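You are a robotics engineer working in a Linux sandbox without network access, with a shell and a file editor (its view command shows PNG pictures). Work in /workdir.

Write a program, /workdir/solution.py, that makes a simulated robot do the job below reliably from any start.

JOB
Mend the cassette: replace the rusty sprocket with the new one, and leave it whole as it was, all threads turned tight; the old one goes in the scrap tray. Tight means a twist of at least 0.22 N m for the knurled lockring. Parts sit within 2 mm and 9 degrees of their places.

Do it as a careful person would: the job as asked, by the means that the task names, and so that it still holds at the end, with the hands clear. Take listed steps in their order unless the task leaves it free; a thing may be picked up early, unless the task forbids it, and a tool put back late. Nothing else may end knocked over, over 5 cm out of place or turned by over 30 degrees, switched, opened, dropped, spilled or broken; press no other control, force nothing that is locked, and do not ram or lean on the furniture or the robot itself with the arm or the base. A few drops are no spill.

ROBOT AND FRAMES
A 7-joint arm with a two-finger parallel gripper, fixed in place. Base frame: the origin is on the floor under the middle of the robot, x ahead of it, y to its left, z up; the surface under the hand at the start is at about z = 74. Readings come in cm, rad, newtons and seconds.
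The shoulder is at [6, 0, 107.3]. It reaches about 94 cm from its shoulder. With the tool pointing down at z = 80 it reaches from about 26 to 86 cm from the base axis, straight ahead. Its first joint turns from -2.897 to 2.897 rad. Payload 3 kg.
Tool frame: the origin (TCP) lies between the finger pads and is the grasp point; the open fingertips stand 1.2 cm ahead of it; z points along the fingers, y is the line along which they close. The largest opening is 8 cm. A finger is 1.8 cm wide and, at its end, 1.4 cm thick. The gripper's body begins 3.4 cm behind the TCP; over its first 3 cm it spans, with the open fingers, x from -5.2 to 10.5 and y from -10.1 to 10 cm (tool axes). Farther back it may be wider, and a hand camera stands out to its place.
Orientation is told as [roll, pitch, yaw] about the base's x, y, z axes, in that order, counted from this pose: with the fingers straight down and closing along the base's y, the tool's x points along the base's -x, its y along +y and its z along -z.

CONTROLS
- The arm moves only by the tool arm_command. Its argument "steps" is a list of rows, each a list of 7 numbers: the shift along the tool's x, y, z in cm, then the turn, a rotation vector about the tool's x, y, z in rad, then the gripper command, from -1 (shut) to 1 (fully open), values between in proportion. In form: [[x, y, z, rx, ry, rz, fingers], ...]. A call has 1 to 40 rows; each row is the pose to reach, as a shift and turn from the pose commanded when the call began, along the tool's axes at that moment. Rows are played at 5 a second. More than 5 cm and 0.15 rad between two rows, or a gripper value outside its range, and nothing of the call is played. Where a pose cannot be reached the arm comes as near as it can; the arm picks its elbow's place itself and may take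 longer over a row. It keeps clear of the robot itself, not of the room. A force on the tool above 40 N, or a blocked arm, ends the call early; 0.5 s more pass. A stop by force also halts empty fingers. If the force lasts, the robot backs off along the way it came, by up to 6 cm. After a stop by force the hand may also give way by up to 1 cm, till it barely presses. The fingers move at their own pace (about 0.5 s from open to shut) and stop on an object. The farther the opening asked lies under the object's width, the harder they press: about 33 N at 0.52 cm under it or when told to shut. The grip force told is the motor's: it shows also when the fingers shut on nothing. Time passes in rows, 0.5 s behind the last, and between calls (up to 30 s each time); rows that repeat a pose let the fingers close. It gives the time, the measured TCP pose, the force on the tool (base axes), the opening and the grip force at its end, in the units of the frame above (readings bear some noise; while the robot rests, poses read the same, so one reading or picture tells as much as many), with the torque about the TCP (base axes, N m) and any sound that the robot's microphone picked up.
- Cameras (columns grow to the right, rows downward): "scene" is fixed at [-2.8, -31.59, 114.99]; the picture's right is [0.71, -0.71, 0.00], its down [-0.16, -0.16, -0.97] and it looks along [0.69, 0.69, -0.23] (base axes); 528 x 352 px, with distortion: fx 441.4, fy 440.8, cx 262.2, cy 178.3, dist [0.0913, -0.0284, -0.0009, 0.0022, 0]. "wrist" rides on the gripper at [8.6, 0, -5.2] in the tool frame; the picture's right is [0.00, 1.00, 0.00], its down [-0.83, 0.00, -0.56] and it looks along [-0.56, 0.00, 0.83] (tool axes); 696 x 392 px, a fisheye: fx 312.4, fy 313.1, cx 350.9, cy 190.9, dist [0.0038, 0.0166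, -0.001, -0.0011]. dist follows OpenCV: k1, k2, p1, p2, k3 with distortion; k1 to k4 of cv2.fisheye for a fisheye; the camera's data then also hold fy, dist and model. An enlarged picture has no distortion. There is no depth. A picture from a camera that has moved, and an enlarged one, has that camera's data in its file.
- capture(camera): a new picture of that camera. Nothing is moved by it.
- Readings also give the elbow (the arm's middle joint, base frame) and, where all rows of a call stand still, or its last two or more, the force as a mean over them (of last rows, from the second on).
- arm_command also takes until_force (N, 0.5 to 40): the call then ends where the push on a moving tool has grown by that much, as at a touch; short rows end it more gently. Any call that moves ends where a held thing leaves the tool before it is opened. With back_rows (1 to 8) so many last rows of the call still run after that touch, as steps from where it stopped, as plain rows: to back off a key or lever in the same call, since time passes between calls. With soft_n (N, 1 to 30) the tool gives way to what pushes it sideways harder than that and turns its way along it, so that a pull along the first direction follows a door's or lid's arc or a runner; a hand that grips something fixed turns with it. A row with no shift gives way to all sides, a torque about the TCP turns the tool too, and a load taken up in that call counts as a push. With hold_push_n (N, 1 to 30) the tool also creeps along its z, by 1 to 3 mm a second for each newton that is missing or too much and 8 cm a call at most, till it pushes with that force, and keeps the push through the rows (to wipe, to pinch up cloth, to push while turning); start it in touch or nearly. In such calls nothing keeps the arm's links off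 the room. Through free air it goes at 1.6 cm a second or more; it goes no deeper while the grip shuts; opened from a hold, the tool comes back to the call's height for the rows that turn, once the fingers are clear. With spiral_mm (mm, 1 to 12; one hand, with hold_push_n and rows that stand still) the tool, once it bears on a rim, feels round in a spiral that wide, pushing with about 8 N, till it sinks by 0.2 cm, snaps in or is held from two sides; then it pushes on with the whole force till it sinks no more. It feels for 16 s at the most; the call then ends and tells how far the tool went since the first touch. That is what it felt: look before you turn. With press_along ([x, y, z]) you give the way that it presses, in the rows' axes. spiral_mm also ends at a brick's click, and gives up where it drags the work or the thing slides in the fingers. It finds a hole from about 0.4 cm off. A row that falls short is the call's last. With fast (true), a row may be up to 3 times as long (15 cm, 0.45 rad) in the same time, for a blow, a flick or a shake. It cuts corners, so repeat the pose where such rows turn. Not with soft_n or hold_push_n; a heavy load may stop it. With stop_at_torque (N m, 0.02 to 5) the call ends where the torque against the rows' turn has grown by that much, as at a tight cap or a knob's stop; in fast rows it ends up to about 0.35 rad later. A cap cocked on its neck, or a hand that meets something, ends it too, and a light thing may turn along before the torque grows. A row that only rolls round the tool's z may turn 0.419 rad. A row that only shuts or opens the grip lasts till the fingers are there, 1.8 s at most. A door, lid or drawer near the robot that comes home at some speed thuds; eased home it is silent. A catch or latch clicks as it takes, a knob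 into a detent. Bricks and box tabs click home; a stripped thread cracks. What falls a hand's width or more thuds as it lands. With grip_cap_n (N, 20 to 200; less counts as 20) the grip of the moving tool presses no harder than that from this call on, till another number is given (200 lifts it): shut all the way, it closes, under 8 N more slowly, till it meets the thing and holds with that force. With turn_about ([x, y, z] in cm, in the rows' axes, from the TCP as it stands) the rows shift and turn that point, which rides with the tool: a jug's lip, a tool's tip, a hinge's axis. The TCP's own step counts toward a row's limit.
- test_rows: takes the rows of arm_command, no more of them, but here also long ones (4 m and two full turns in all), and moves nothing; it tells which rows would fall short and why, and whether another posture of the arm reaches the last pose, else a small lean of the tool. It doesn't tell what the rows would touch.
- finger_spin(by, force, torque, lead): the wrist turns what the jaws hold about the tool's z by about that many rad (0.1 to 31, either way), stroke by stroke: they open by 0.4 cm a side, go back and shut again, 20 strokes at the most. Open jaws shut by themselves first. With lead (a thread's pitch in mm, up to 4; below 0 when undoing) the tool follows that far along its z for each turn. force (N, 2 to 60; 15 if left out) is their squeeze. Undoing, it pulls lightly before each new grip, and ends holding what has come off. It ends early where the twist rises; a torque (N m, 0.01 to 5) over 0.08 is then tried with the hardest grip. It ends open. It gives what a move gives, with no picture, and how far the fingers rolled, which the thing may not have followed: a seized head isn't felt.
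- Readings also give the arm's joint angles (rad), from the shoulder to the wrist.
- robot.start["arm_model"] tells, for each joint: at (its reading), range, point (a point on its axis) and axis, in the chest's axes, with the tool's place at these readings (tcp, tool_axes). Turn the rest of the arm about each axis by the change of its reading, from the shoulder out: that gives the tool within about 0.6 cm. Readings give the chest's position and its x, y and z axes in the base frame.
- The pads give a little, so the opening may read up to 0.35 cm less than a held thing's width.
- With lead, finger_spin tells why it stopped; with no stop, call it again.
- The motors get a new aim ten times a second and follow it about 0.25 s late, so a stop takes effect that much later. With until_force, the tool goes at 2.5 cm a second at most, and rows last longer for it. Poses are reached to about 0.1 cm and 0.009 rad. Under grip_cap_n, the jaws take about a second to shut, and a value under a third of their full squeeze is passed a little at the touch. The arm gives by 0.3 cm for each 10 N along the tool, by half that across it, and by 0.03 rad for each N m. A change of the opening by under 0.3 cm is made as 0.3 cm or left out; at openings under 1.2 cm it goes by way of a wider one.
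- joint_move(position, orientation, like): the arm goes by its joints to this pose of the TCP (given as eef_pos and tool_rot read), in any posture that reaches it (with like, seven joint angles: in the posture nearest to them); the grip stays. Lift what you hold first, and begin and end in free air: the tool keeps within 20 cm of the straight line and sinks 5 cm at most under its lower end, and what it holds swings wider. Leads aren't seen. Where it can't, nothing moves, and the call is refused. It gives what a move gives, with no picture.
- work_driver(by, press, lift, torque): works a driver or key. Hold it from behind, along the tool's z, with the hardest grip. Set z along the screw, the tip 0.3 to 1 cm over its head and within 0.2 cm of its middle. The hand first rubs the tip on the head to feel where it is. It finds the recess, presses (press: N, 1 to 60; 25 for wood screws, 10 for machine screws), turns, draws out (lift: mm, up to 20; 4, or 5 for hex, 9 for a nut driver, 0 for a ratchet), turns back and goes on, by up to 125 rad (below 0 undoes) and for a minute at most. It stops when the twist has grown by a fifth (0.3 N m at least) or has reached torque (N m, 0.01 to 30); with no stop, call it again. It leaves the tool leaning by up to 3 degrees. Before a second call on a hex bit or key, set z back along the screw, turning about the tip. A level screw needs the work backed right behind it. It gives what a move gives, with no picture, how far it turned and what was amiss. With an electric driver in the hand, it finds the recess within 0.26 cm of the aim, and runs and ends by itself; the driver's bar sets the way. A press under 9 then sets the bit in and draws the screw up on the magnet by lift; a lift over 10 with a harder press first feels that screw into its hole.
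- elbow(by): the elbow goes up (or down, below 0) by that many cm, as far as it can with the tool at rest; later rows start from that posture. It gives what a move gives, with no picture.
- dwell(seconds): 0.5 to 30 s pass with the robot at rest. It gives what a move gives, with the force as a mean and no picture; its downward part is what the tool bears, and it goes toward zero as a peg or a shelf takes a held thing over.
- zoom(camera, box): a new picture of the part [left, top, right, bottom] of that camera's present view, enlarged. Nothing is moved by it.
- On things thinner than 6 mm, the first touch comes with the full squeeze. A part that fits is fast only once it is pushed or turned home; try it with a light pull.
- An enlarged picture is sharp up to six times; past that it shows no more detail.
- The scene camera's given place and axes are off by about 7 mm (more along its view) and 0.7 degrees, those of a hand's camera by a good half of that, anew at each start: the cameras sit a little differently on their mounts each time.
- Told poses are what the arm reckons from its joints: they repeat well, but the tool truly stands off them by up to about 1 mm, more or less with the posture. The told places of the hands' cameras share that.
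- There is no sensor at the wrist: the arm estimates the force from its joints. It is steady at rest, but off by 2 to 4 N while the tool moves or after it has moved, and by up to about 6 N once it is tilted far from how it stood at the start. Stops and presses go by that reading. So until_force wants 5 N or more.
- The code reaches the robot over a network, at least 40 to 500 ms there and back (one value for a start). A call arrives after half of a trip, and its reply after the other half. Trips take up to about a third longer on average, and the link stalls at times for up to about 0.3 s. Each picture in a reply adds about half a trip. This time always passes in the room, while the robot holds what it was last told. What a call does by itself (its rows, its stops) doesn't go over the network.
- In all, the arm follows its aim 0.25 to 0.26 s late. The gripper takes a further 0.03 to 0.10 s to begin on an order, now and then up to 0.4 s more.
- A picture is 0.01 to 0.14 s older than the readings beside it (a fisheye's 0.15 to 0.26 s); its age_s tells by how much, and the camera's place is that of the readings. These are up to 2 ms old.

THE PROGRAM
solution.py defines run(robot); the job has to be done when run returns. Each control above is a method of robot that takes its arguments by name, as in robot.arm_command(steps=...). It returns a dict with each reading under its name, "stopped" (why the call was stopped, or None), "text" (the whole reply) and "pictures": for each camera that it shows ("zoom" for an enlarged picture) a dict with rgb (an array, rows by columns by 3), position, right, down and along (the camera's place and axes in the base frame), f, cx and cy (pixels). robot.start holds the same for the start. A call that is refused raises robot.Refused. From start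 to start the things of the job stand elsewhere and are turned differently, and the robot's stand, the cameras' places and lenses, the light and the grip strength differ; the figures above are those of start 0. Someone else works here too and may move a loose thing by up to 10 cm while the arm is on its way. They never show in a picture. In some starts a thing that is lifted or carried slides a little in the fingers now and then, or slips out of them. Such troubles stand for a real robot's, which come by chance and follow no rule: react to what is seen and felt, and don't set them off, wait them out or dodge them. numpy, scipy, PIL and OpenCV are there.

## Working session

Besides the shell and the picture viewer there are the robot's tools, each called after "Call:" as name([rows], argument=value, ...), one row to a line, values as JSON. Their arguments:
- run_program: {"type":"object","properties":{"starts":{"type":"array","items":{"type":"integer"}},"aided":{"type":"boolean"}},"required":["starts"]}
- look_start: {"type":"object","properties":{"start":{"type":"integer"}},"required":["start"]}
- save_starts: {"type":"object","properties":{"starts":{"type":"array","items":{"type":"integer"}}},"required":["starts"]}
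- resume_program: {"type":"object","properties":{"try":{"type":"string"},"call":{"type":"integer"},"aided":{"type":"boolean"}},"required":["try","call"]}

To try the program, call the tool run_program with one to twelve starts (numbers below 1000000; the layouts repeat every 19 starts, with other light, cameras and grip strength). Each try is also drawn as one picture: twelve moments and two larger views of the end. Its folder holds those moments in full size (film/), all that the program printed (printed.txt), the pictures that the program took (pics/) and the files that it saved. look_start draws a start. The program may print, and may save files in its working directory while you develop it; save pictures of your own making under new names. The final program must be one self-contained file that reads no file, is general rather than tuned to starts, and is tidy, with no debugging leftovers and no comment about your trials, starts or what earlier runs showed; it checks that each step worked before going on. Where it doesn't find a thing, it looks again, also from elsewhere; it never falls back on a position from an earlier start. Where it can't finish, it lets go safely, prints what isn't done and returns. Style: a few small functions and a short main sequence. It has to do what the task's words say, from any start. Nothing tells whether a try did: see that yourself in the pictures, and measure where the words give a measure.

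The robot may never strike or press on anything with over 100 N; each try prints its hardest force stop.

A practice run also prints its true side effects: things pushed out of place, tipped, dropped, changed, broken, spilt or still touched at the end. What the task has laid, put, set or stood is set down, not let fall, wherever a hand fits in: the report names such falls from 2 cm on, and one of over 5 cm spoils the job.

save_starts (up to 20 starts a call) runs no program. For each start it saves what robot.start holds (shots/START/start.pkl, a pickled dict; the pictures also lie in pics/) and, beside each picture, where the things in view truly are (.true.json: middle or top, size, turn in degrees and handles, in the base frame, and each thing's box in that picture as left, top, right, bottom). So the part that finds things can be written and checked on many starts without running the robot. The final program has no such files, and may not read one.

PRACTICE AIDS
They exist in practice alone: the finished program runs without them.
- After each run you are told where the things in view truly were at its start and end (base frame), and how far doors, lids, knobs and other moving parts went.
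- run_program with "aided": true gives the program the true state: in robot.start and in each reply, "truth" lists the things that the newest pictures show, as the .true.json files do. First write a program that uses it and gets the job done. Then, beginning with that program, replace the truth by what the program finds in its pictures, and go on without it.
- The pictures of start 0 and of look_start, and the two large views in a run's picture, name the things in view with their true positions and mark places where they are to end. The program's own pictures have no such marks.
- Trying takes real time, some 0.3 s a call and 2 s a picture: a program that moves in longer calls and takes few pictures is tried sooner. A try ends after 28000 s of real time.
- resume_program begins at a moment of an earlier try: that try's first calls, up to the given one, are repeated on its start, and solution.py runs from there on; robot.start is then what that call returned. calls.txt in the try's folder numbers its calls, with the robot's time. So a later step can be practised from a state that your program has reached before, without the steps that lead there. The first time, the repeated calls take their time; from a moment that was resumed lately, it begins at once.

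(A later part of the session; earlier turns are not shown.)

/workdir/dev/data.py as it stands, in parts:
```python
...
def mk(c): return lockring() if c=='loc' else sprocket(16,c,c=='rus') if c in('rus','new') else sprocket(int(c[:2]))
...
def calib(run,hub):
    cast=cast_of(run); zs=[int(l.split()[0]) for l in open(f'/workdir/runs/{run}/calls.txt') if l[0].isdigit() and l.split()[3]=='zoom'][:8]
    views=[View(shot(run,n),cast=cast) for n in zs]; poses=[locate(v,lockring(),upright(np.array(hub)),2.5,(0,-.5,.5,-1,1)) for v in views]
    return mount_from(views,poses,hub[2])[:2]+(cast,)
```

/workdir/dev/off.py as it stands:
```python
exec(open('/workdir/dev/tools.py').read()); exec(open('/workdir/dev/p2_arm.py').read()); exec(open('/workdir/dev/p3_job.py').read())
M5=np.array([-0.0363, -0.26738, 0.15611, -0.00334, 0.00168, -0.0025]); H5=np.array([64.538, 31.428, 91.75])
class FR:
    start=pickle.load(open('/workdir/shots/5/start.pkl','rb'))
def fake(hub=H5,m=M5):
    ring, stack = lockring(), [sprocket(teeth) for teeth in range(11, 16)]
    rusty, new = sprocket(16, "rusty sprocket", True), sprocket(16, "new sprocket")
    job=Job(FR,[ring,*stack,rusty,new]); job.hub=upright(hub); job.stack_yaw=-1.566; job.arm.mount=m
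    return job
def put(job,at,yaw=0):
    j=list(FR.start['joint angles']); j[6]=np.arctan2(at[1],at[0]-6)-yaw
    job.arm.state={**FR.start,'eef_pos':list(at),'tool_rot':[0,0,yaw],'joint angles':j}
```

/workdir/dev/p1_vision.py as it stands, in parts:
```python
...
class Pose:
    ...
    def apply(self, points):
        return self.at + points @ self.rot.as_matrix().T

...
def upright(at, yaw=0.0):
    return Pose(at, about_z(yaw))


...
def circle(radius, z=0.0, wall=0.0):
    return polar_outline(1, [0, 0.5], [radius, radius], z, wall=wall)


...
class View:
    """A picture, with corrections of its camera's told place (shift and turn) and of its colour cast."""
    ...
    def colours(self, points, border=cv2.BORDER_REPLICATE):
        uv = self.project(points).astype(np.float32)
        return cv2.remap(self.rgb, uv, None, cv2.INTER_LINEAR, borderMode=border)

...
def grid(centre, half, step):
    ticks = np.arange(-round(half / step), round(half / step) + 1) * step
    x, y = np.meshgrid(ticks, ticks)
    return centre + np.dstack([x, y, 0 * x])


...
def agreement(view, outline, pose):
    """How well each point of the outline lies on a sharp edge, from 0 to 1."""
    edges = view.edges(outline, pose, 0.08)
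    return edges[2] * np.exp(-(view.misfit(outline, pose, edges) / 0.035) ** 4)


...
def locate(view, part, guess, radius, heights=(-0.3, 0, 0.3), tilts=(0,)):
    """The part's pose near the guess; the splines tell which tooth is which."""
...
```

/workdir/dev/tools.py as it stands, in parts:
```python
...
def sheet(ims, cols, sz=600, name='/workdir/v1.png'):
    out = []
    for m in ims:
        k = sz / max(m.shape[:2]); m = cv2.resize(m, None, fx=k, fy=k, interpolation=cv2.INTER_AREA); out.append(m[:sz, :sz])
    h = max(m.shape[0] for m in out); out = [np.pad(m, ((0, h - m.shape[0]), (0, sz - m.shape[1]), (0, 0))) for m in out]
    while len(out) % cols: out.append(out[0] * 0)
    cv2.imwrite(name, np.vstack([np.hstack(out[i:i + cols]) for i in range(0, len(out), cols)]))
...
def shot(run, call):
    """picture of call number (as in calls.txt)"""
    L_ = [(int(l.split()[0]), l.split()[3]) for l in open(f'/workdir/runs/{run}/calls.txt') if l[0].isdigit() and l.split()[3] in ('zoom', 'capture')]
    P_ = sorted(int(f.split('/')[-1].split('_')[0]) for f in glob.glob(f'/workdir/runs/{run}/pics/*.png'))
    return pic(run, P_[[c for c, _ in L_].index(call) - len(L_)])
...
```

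View /workdir/v1.png

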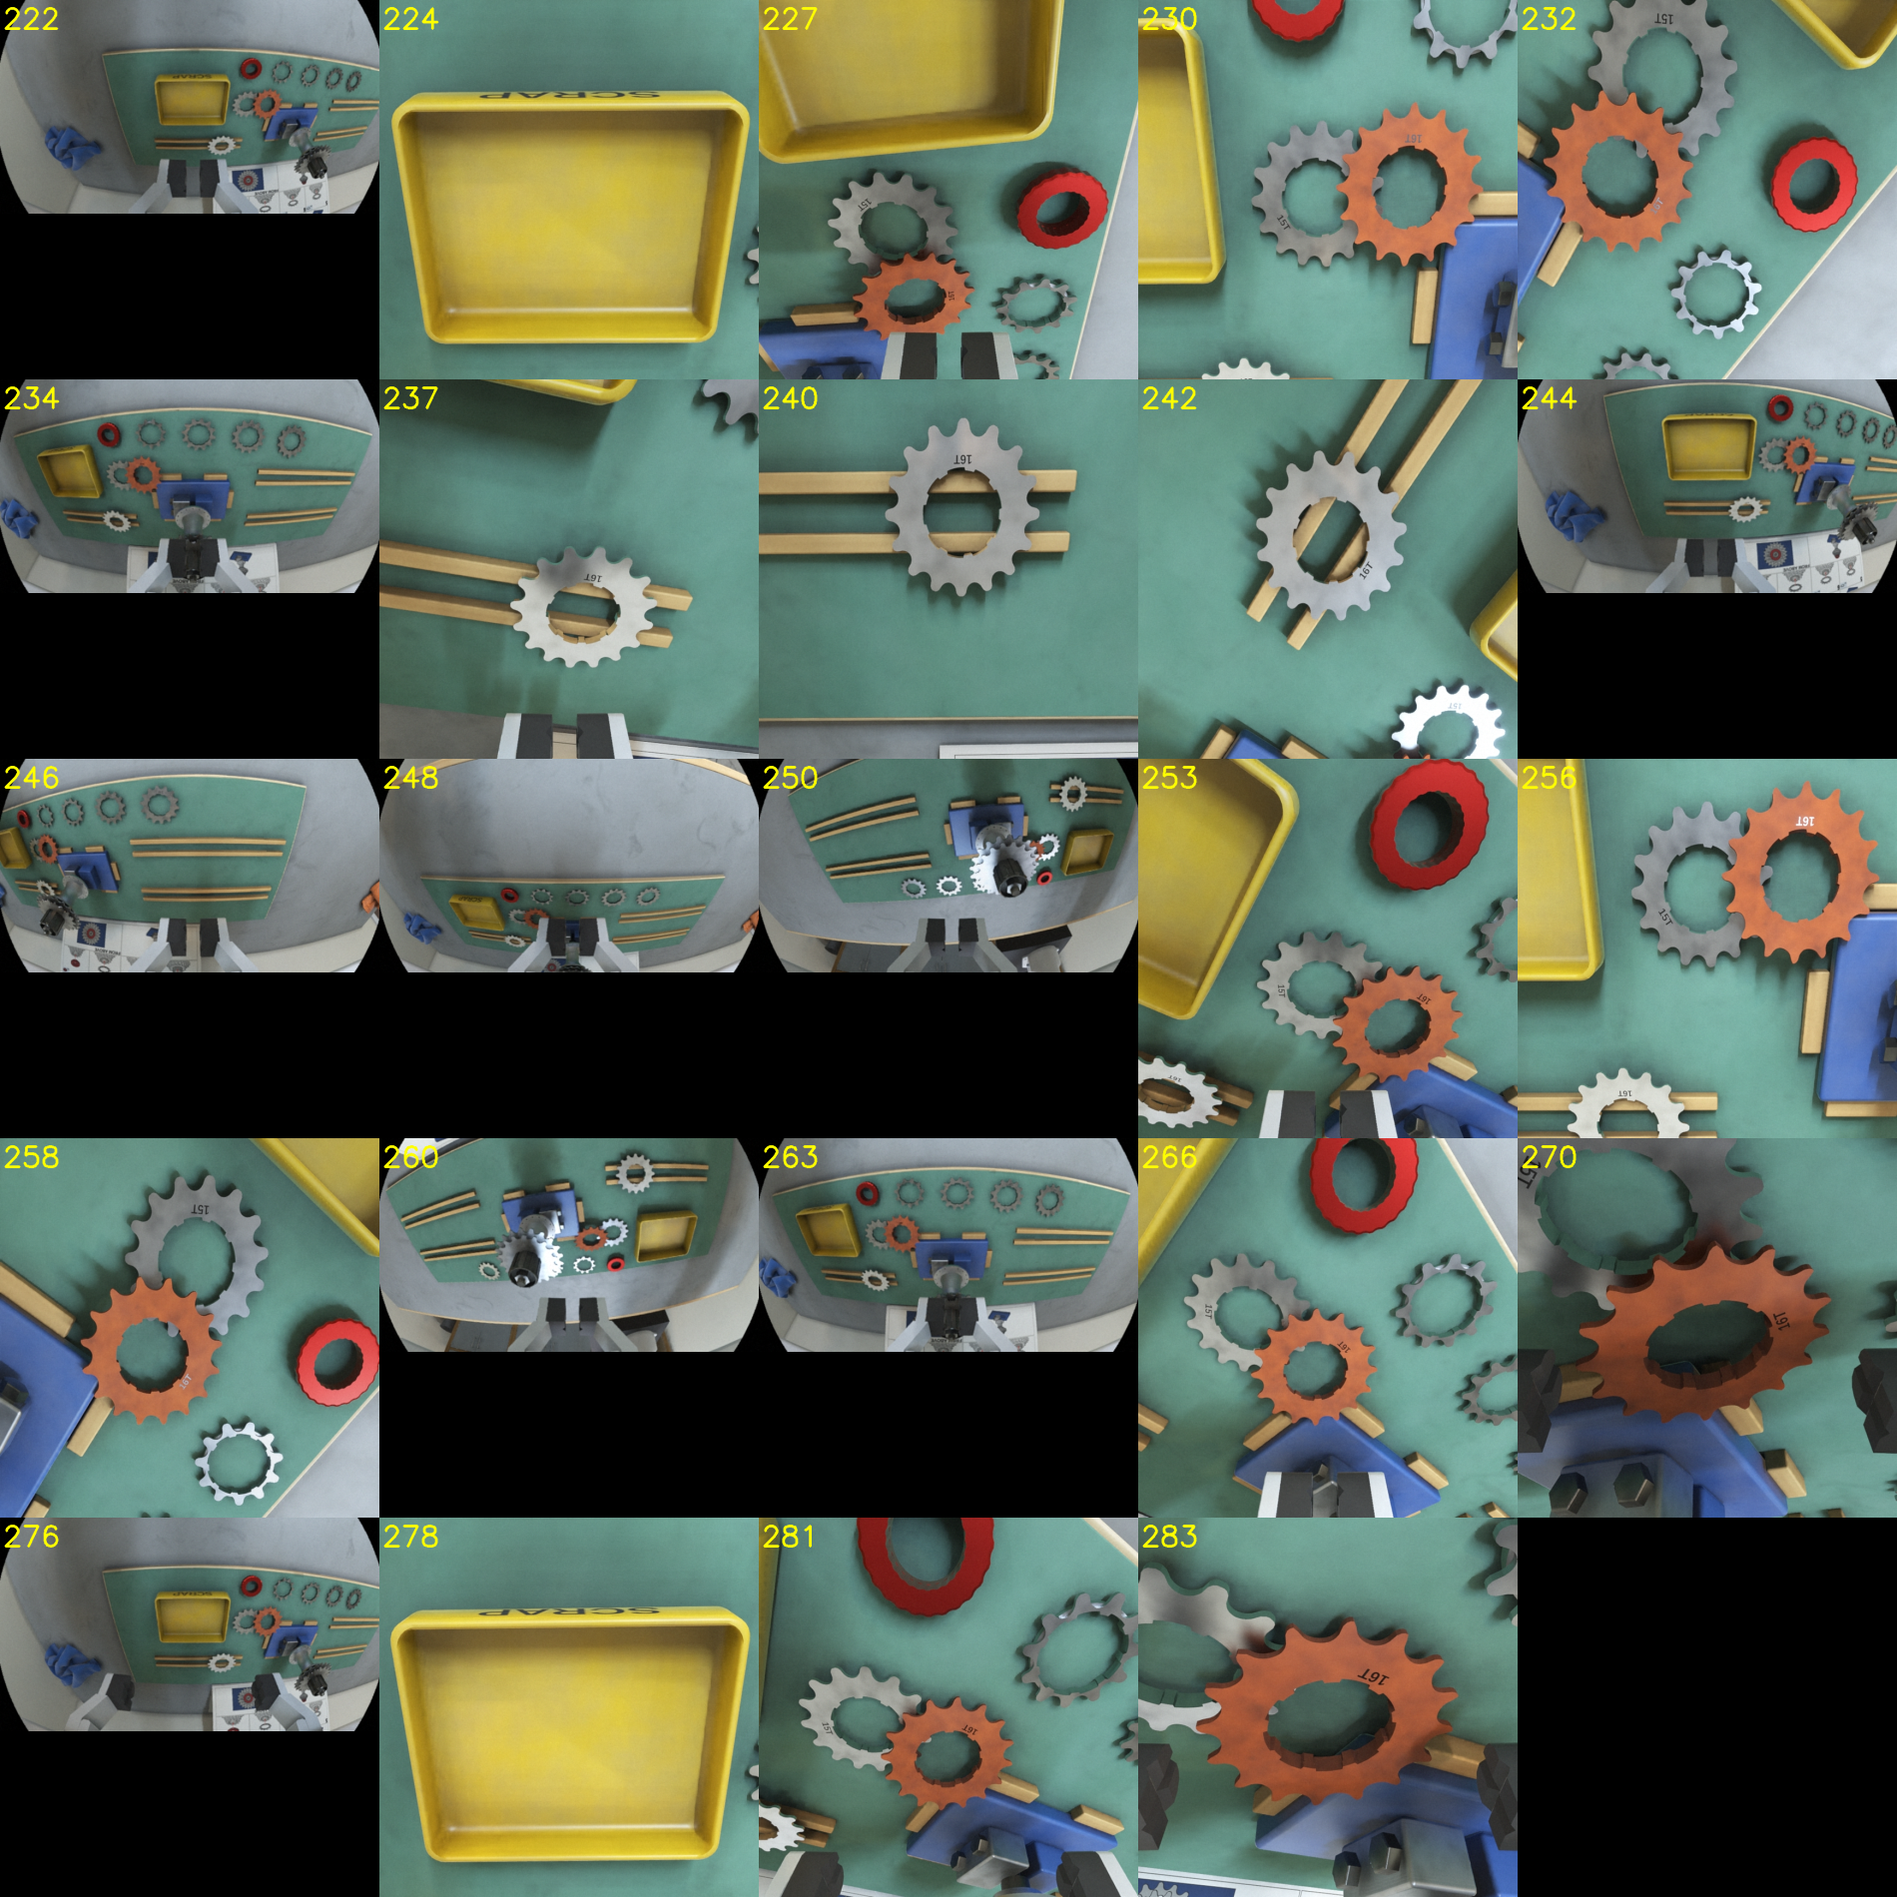

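```bash
cd /workdir; cat > dev/t26.py <<'E'
exec(open('/workdir/dev/data.py').read())
import os
run='046_start323221'
if not os.path.exists('/tmp/c323.pkl'): pickle.dump(calib(run,[69.6,26.4,91.75]),open('/tmp/c323.pkl','wb'))
m,h,cast=pickle.load(open('/tmp/c323.pkl','rb'))
ims=[]
for n in (227,230,232,253,256,258,266,281,283):
    v=View(shot(run,n),m,cast); part=mk('rus')
    p=locate(v,part,upright(np.array([63.9,18.3,76.6])),1.5,(-.4,0,.4),(0,.15,.3))
    print(n,sh(p),np.round([s.mean() for s in np.array_split(agreement(v,part.outline,p),8)],2))
    g=p.apply(grid(np.zeros(3),3.8,0.0125)); im=v.colours(g)[...,::-1].clip(0,255).astype(np.uint8).copy()
    for q in (part.rim+part.bore).points: cv2.circle(im,tuple(np.rint((q[:2]+3.8)/0.0125).astype(int)),1,(0,255,255),-1)
    ims.append(im)
sheet([ims[1],ims[3],ims[6],shot(run,291)['rgb'][...,::-1].copy()],2,700)
E
python3 dev/t26.py
```

```text
227 [63.773 18.159 76.507] yaw 66.7 tilt 12.6 sc 0.50 [0.35 0.91 0.65 0.57 0.94 0.64 0.43 0.49]
230 [63.742 17.964 76.517] yaw -90.9 tilt 12.1 sc 0.96 [0.96 0.97 0.96 0.94 0.98 0.98 0.97 0.93]
232 [63.775 17.965 76.465] yaw -91.2 tilt 12.8 sc 0.95 [0.94 0.97 0.93 0.93 0.97 0.97 0.97 0.89]
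253 [63.818 18.092 76.525] yaw -91.2 tilt 12.1 sc 0.65 [0.59 0.61 0.76 0.91 0.91 0.7  0.56 0.92]
256 [63.73  17.989 76.486] yaw -91.1 tilt 12.6 sc 0.94 [0.91 0.97 0.93 0.92 0.98 0.98 0.97 0.92]
258 [63.713 17.98  76.439] yaw 66.9 tilt 13.0 sc 0.89 [0.89 0.95 0.97 0.87 0.85 0.97 0.96 0.87]
266 [63.804 18.041 76.542] yaw -91.2 tilt 12.2 sc 0.85 [0.8  0.8  0.9  0.91 0.92 0.84 0.88 0.94]
281 [63.814 18.031 76.582] yaw 66.7 tilt 12.2 sc 0.75 [0.9  0.86 0.62 0.8  0.78 0.68 0.82 0.83]
283 [63.866 18.078 76.632] yaw -1.5 tilt 11.7 sc 0.52 [0.88 0.83 0.37 0.38 0.89 0.57 0.36 0.71]
```

View /workdir/v1.png

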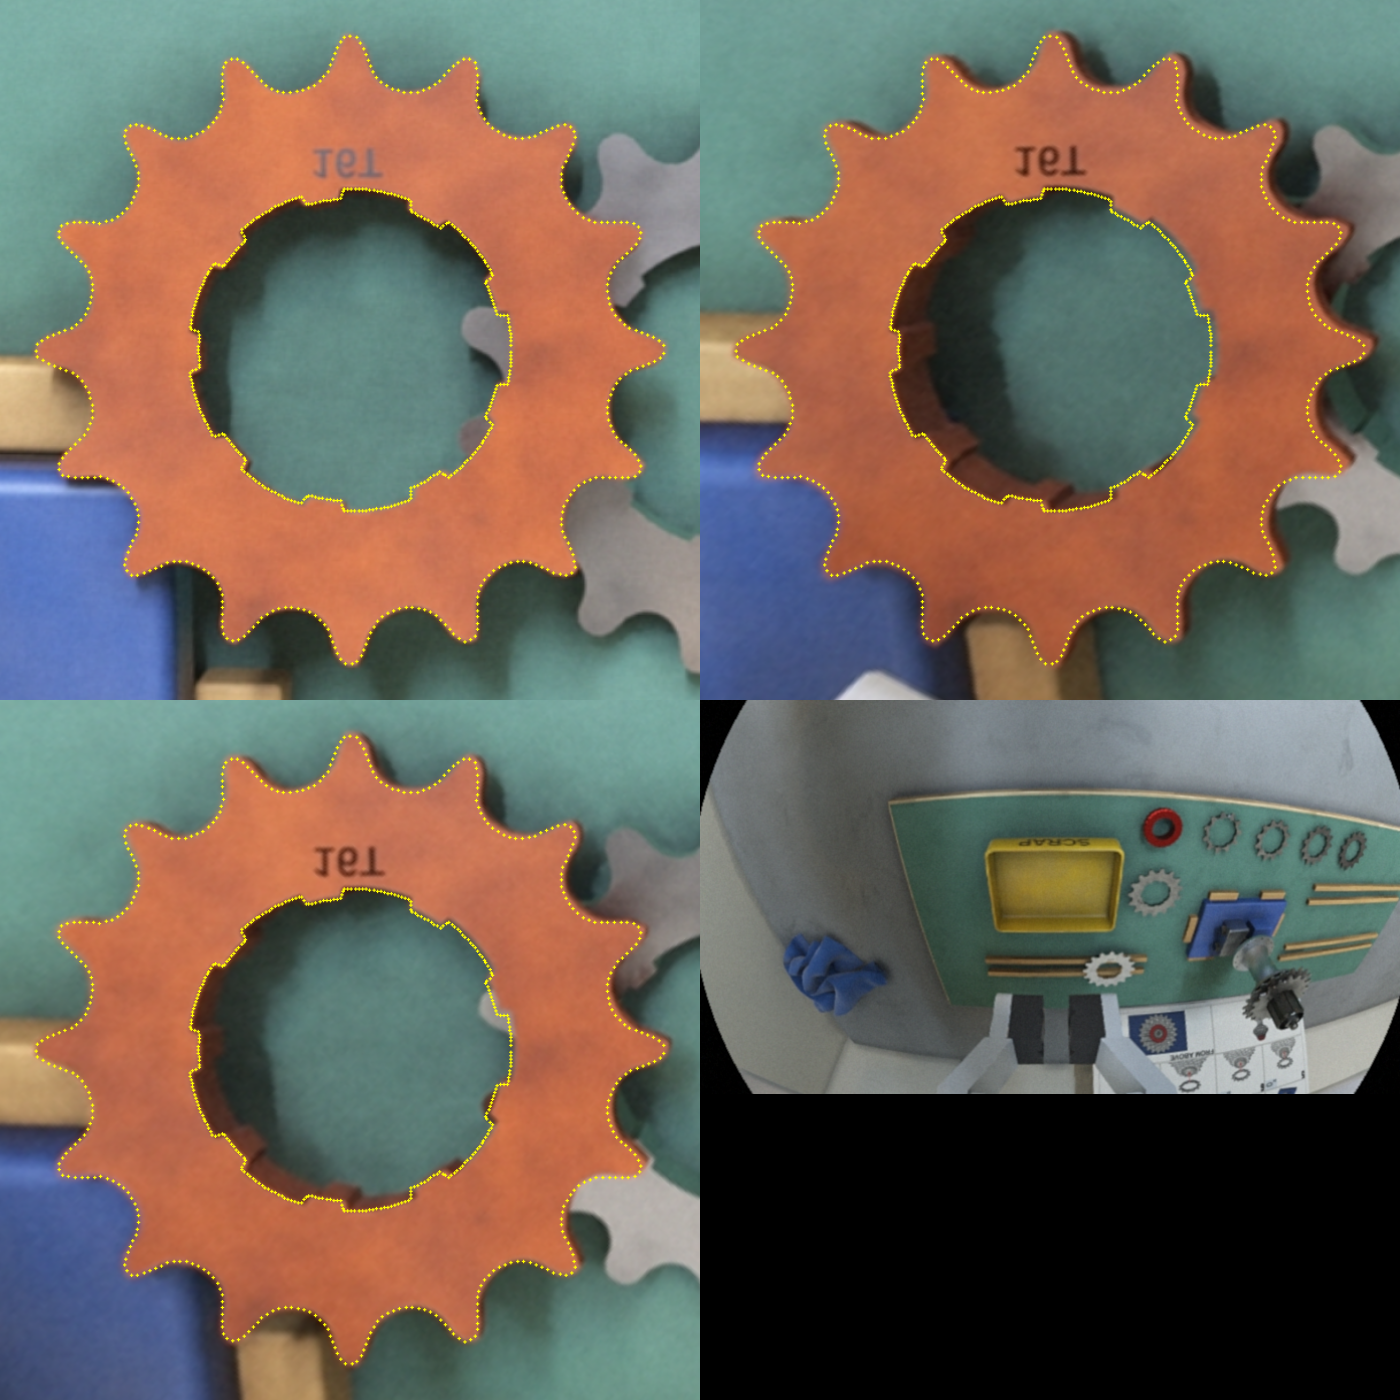

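```bash
cd /workdir; cmp solution.py runs/046_start247024/solution.py && echo "same as the file that ran"; grep -nE 'open\(|truth|pickle|import |print\(|TODO|start [0-9]' solution.py; grep -c "Not done" runs/046_*/printed.txt; grep -c "left the tool" runs/046_*/printed.txt | grep -v ':0'; grep -l "comes along" runs/046_*/printed.txt | wc -l; grep -l "no longer" runs/046_*/printed.txt | wc -l
```

```text
same as the file that ran
2:from dataclasses import dataclass, replace
3:from itertools import product
5:import cv2
6:import numpy as np
7:from scipy.ndimage import binary_closing, binary_fill_holes, binary_opening, gaussian_filter1d
8:from scipy.optimize import least_squares
9:from scipy.spatial.transform import Rotation as Rot
1022:                print(f"{step.__name__}, {part.name}: {mishap}")
1038:        print(f"Not done: {step.__name__}, {part.name}")
runs/046_start115286/printed.txt:0
runs/046_start135467/printed.txt:0
runs/046_start155646/printed.txt:0
runs/046_start175883/printed.txt:0
runs/046_start209067/printed.txt:0
runs/046_start247024/printed.txt:0
runs/046_start323221/printed.txt:9
runs/046_start51510/printed.txt:0
runs/046_start63330/printed.txt:0
runs/046_start74237/printed.txt:0
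runs/046_start85868/printed.txt:0
runs/046_start95409/printed.txt:0
runs/046_start323221/printed.txt:5
4
2
```

View /workdir/runs/046_start247024/film.png

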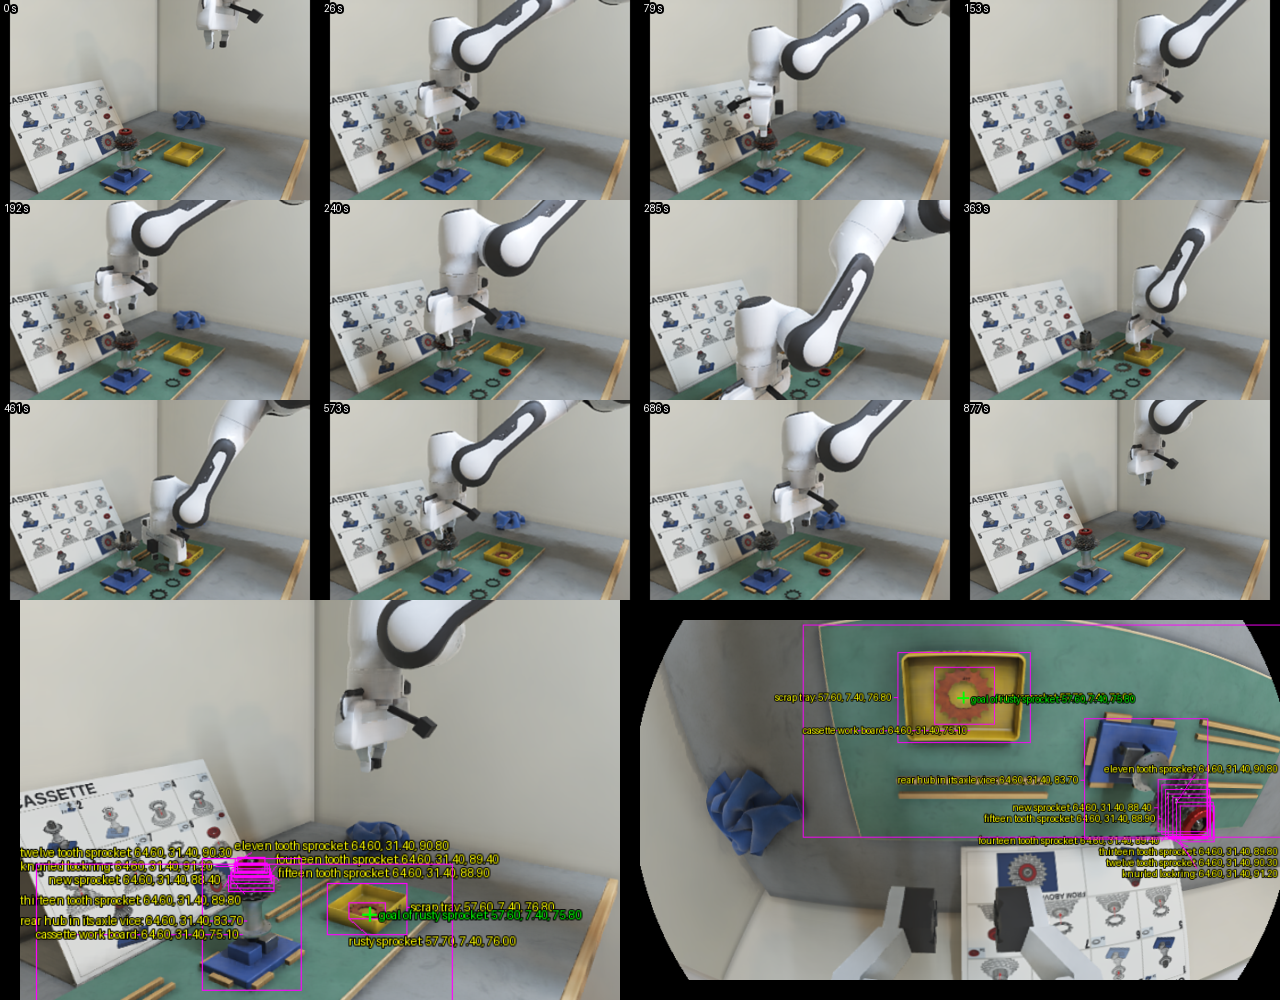

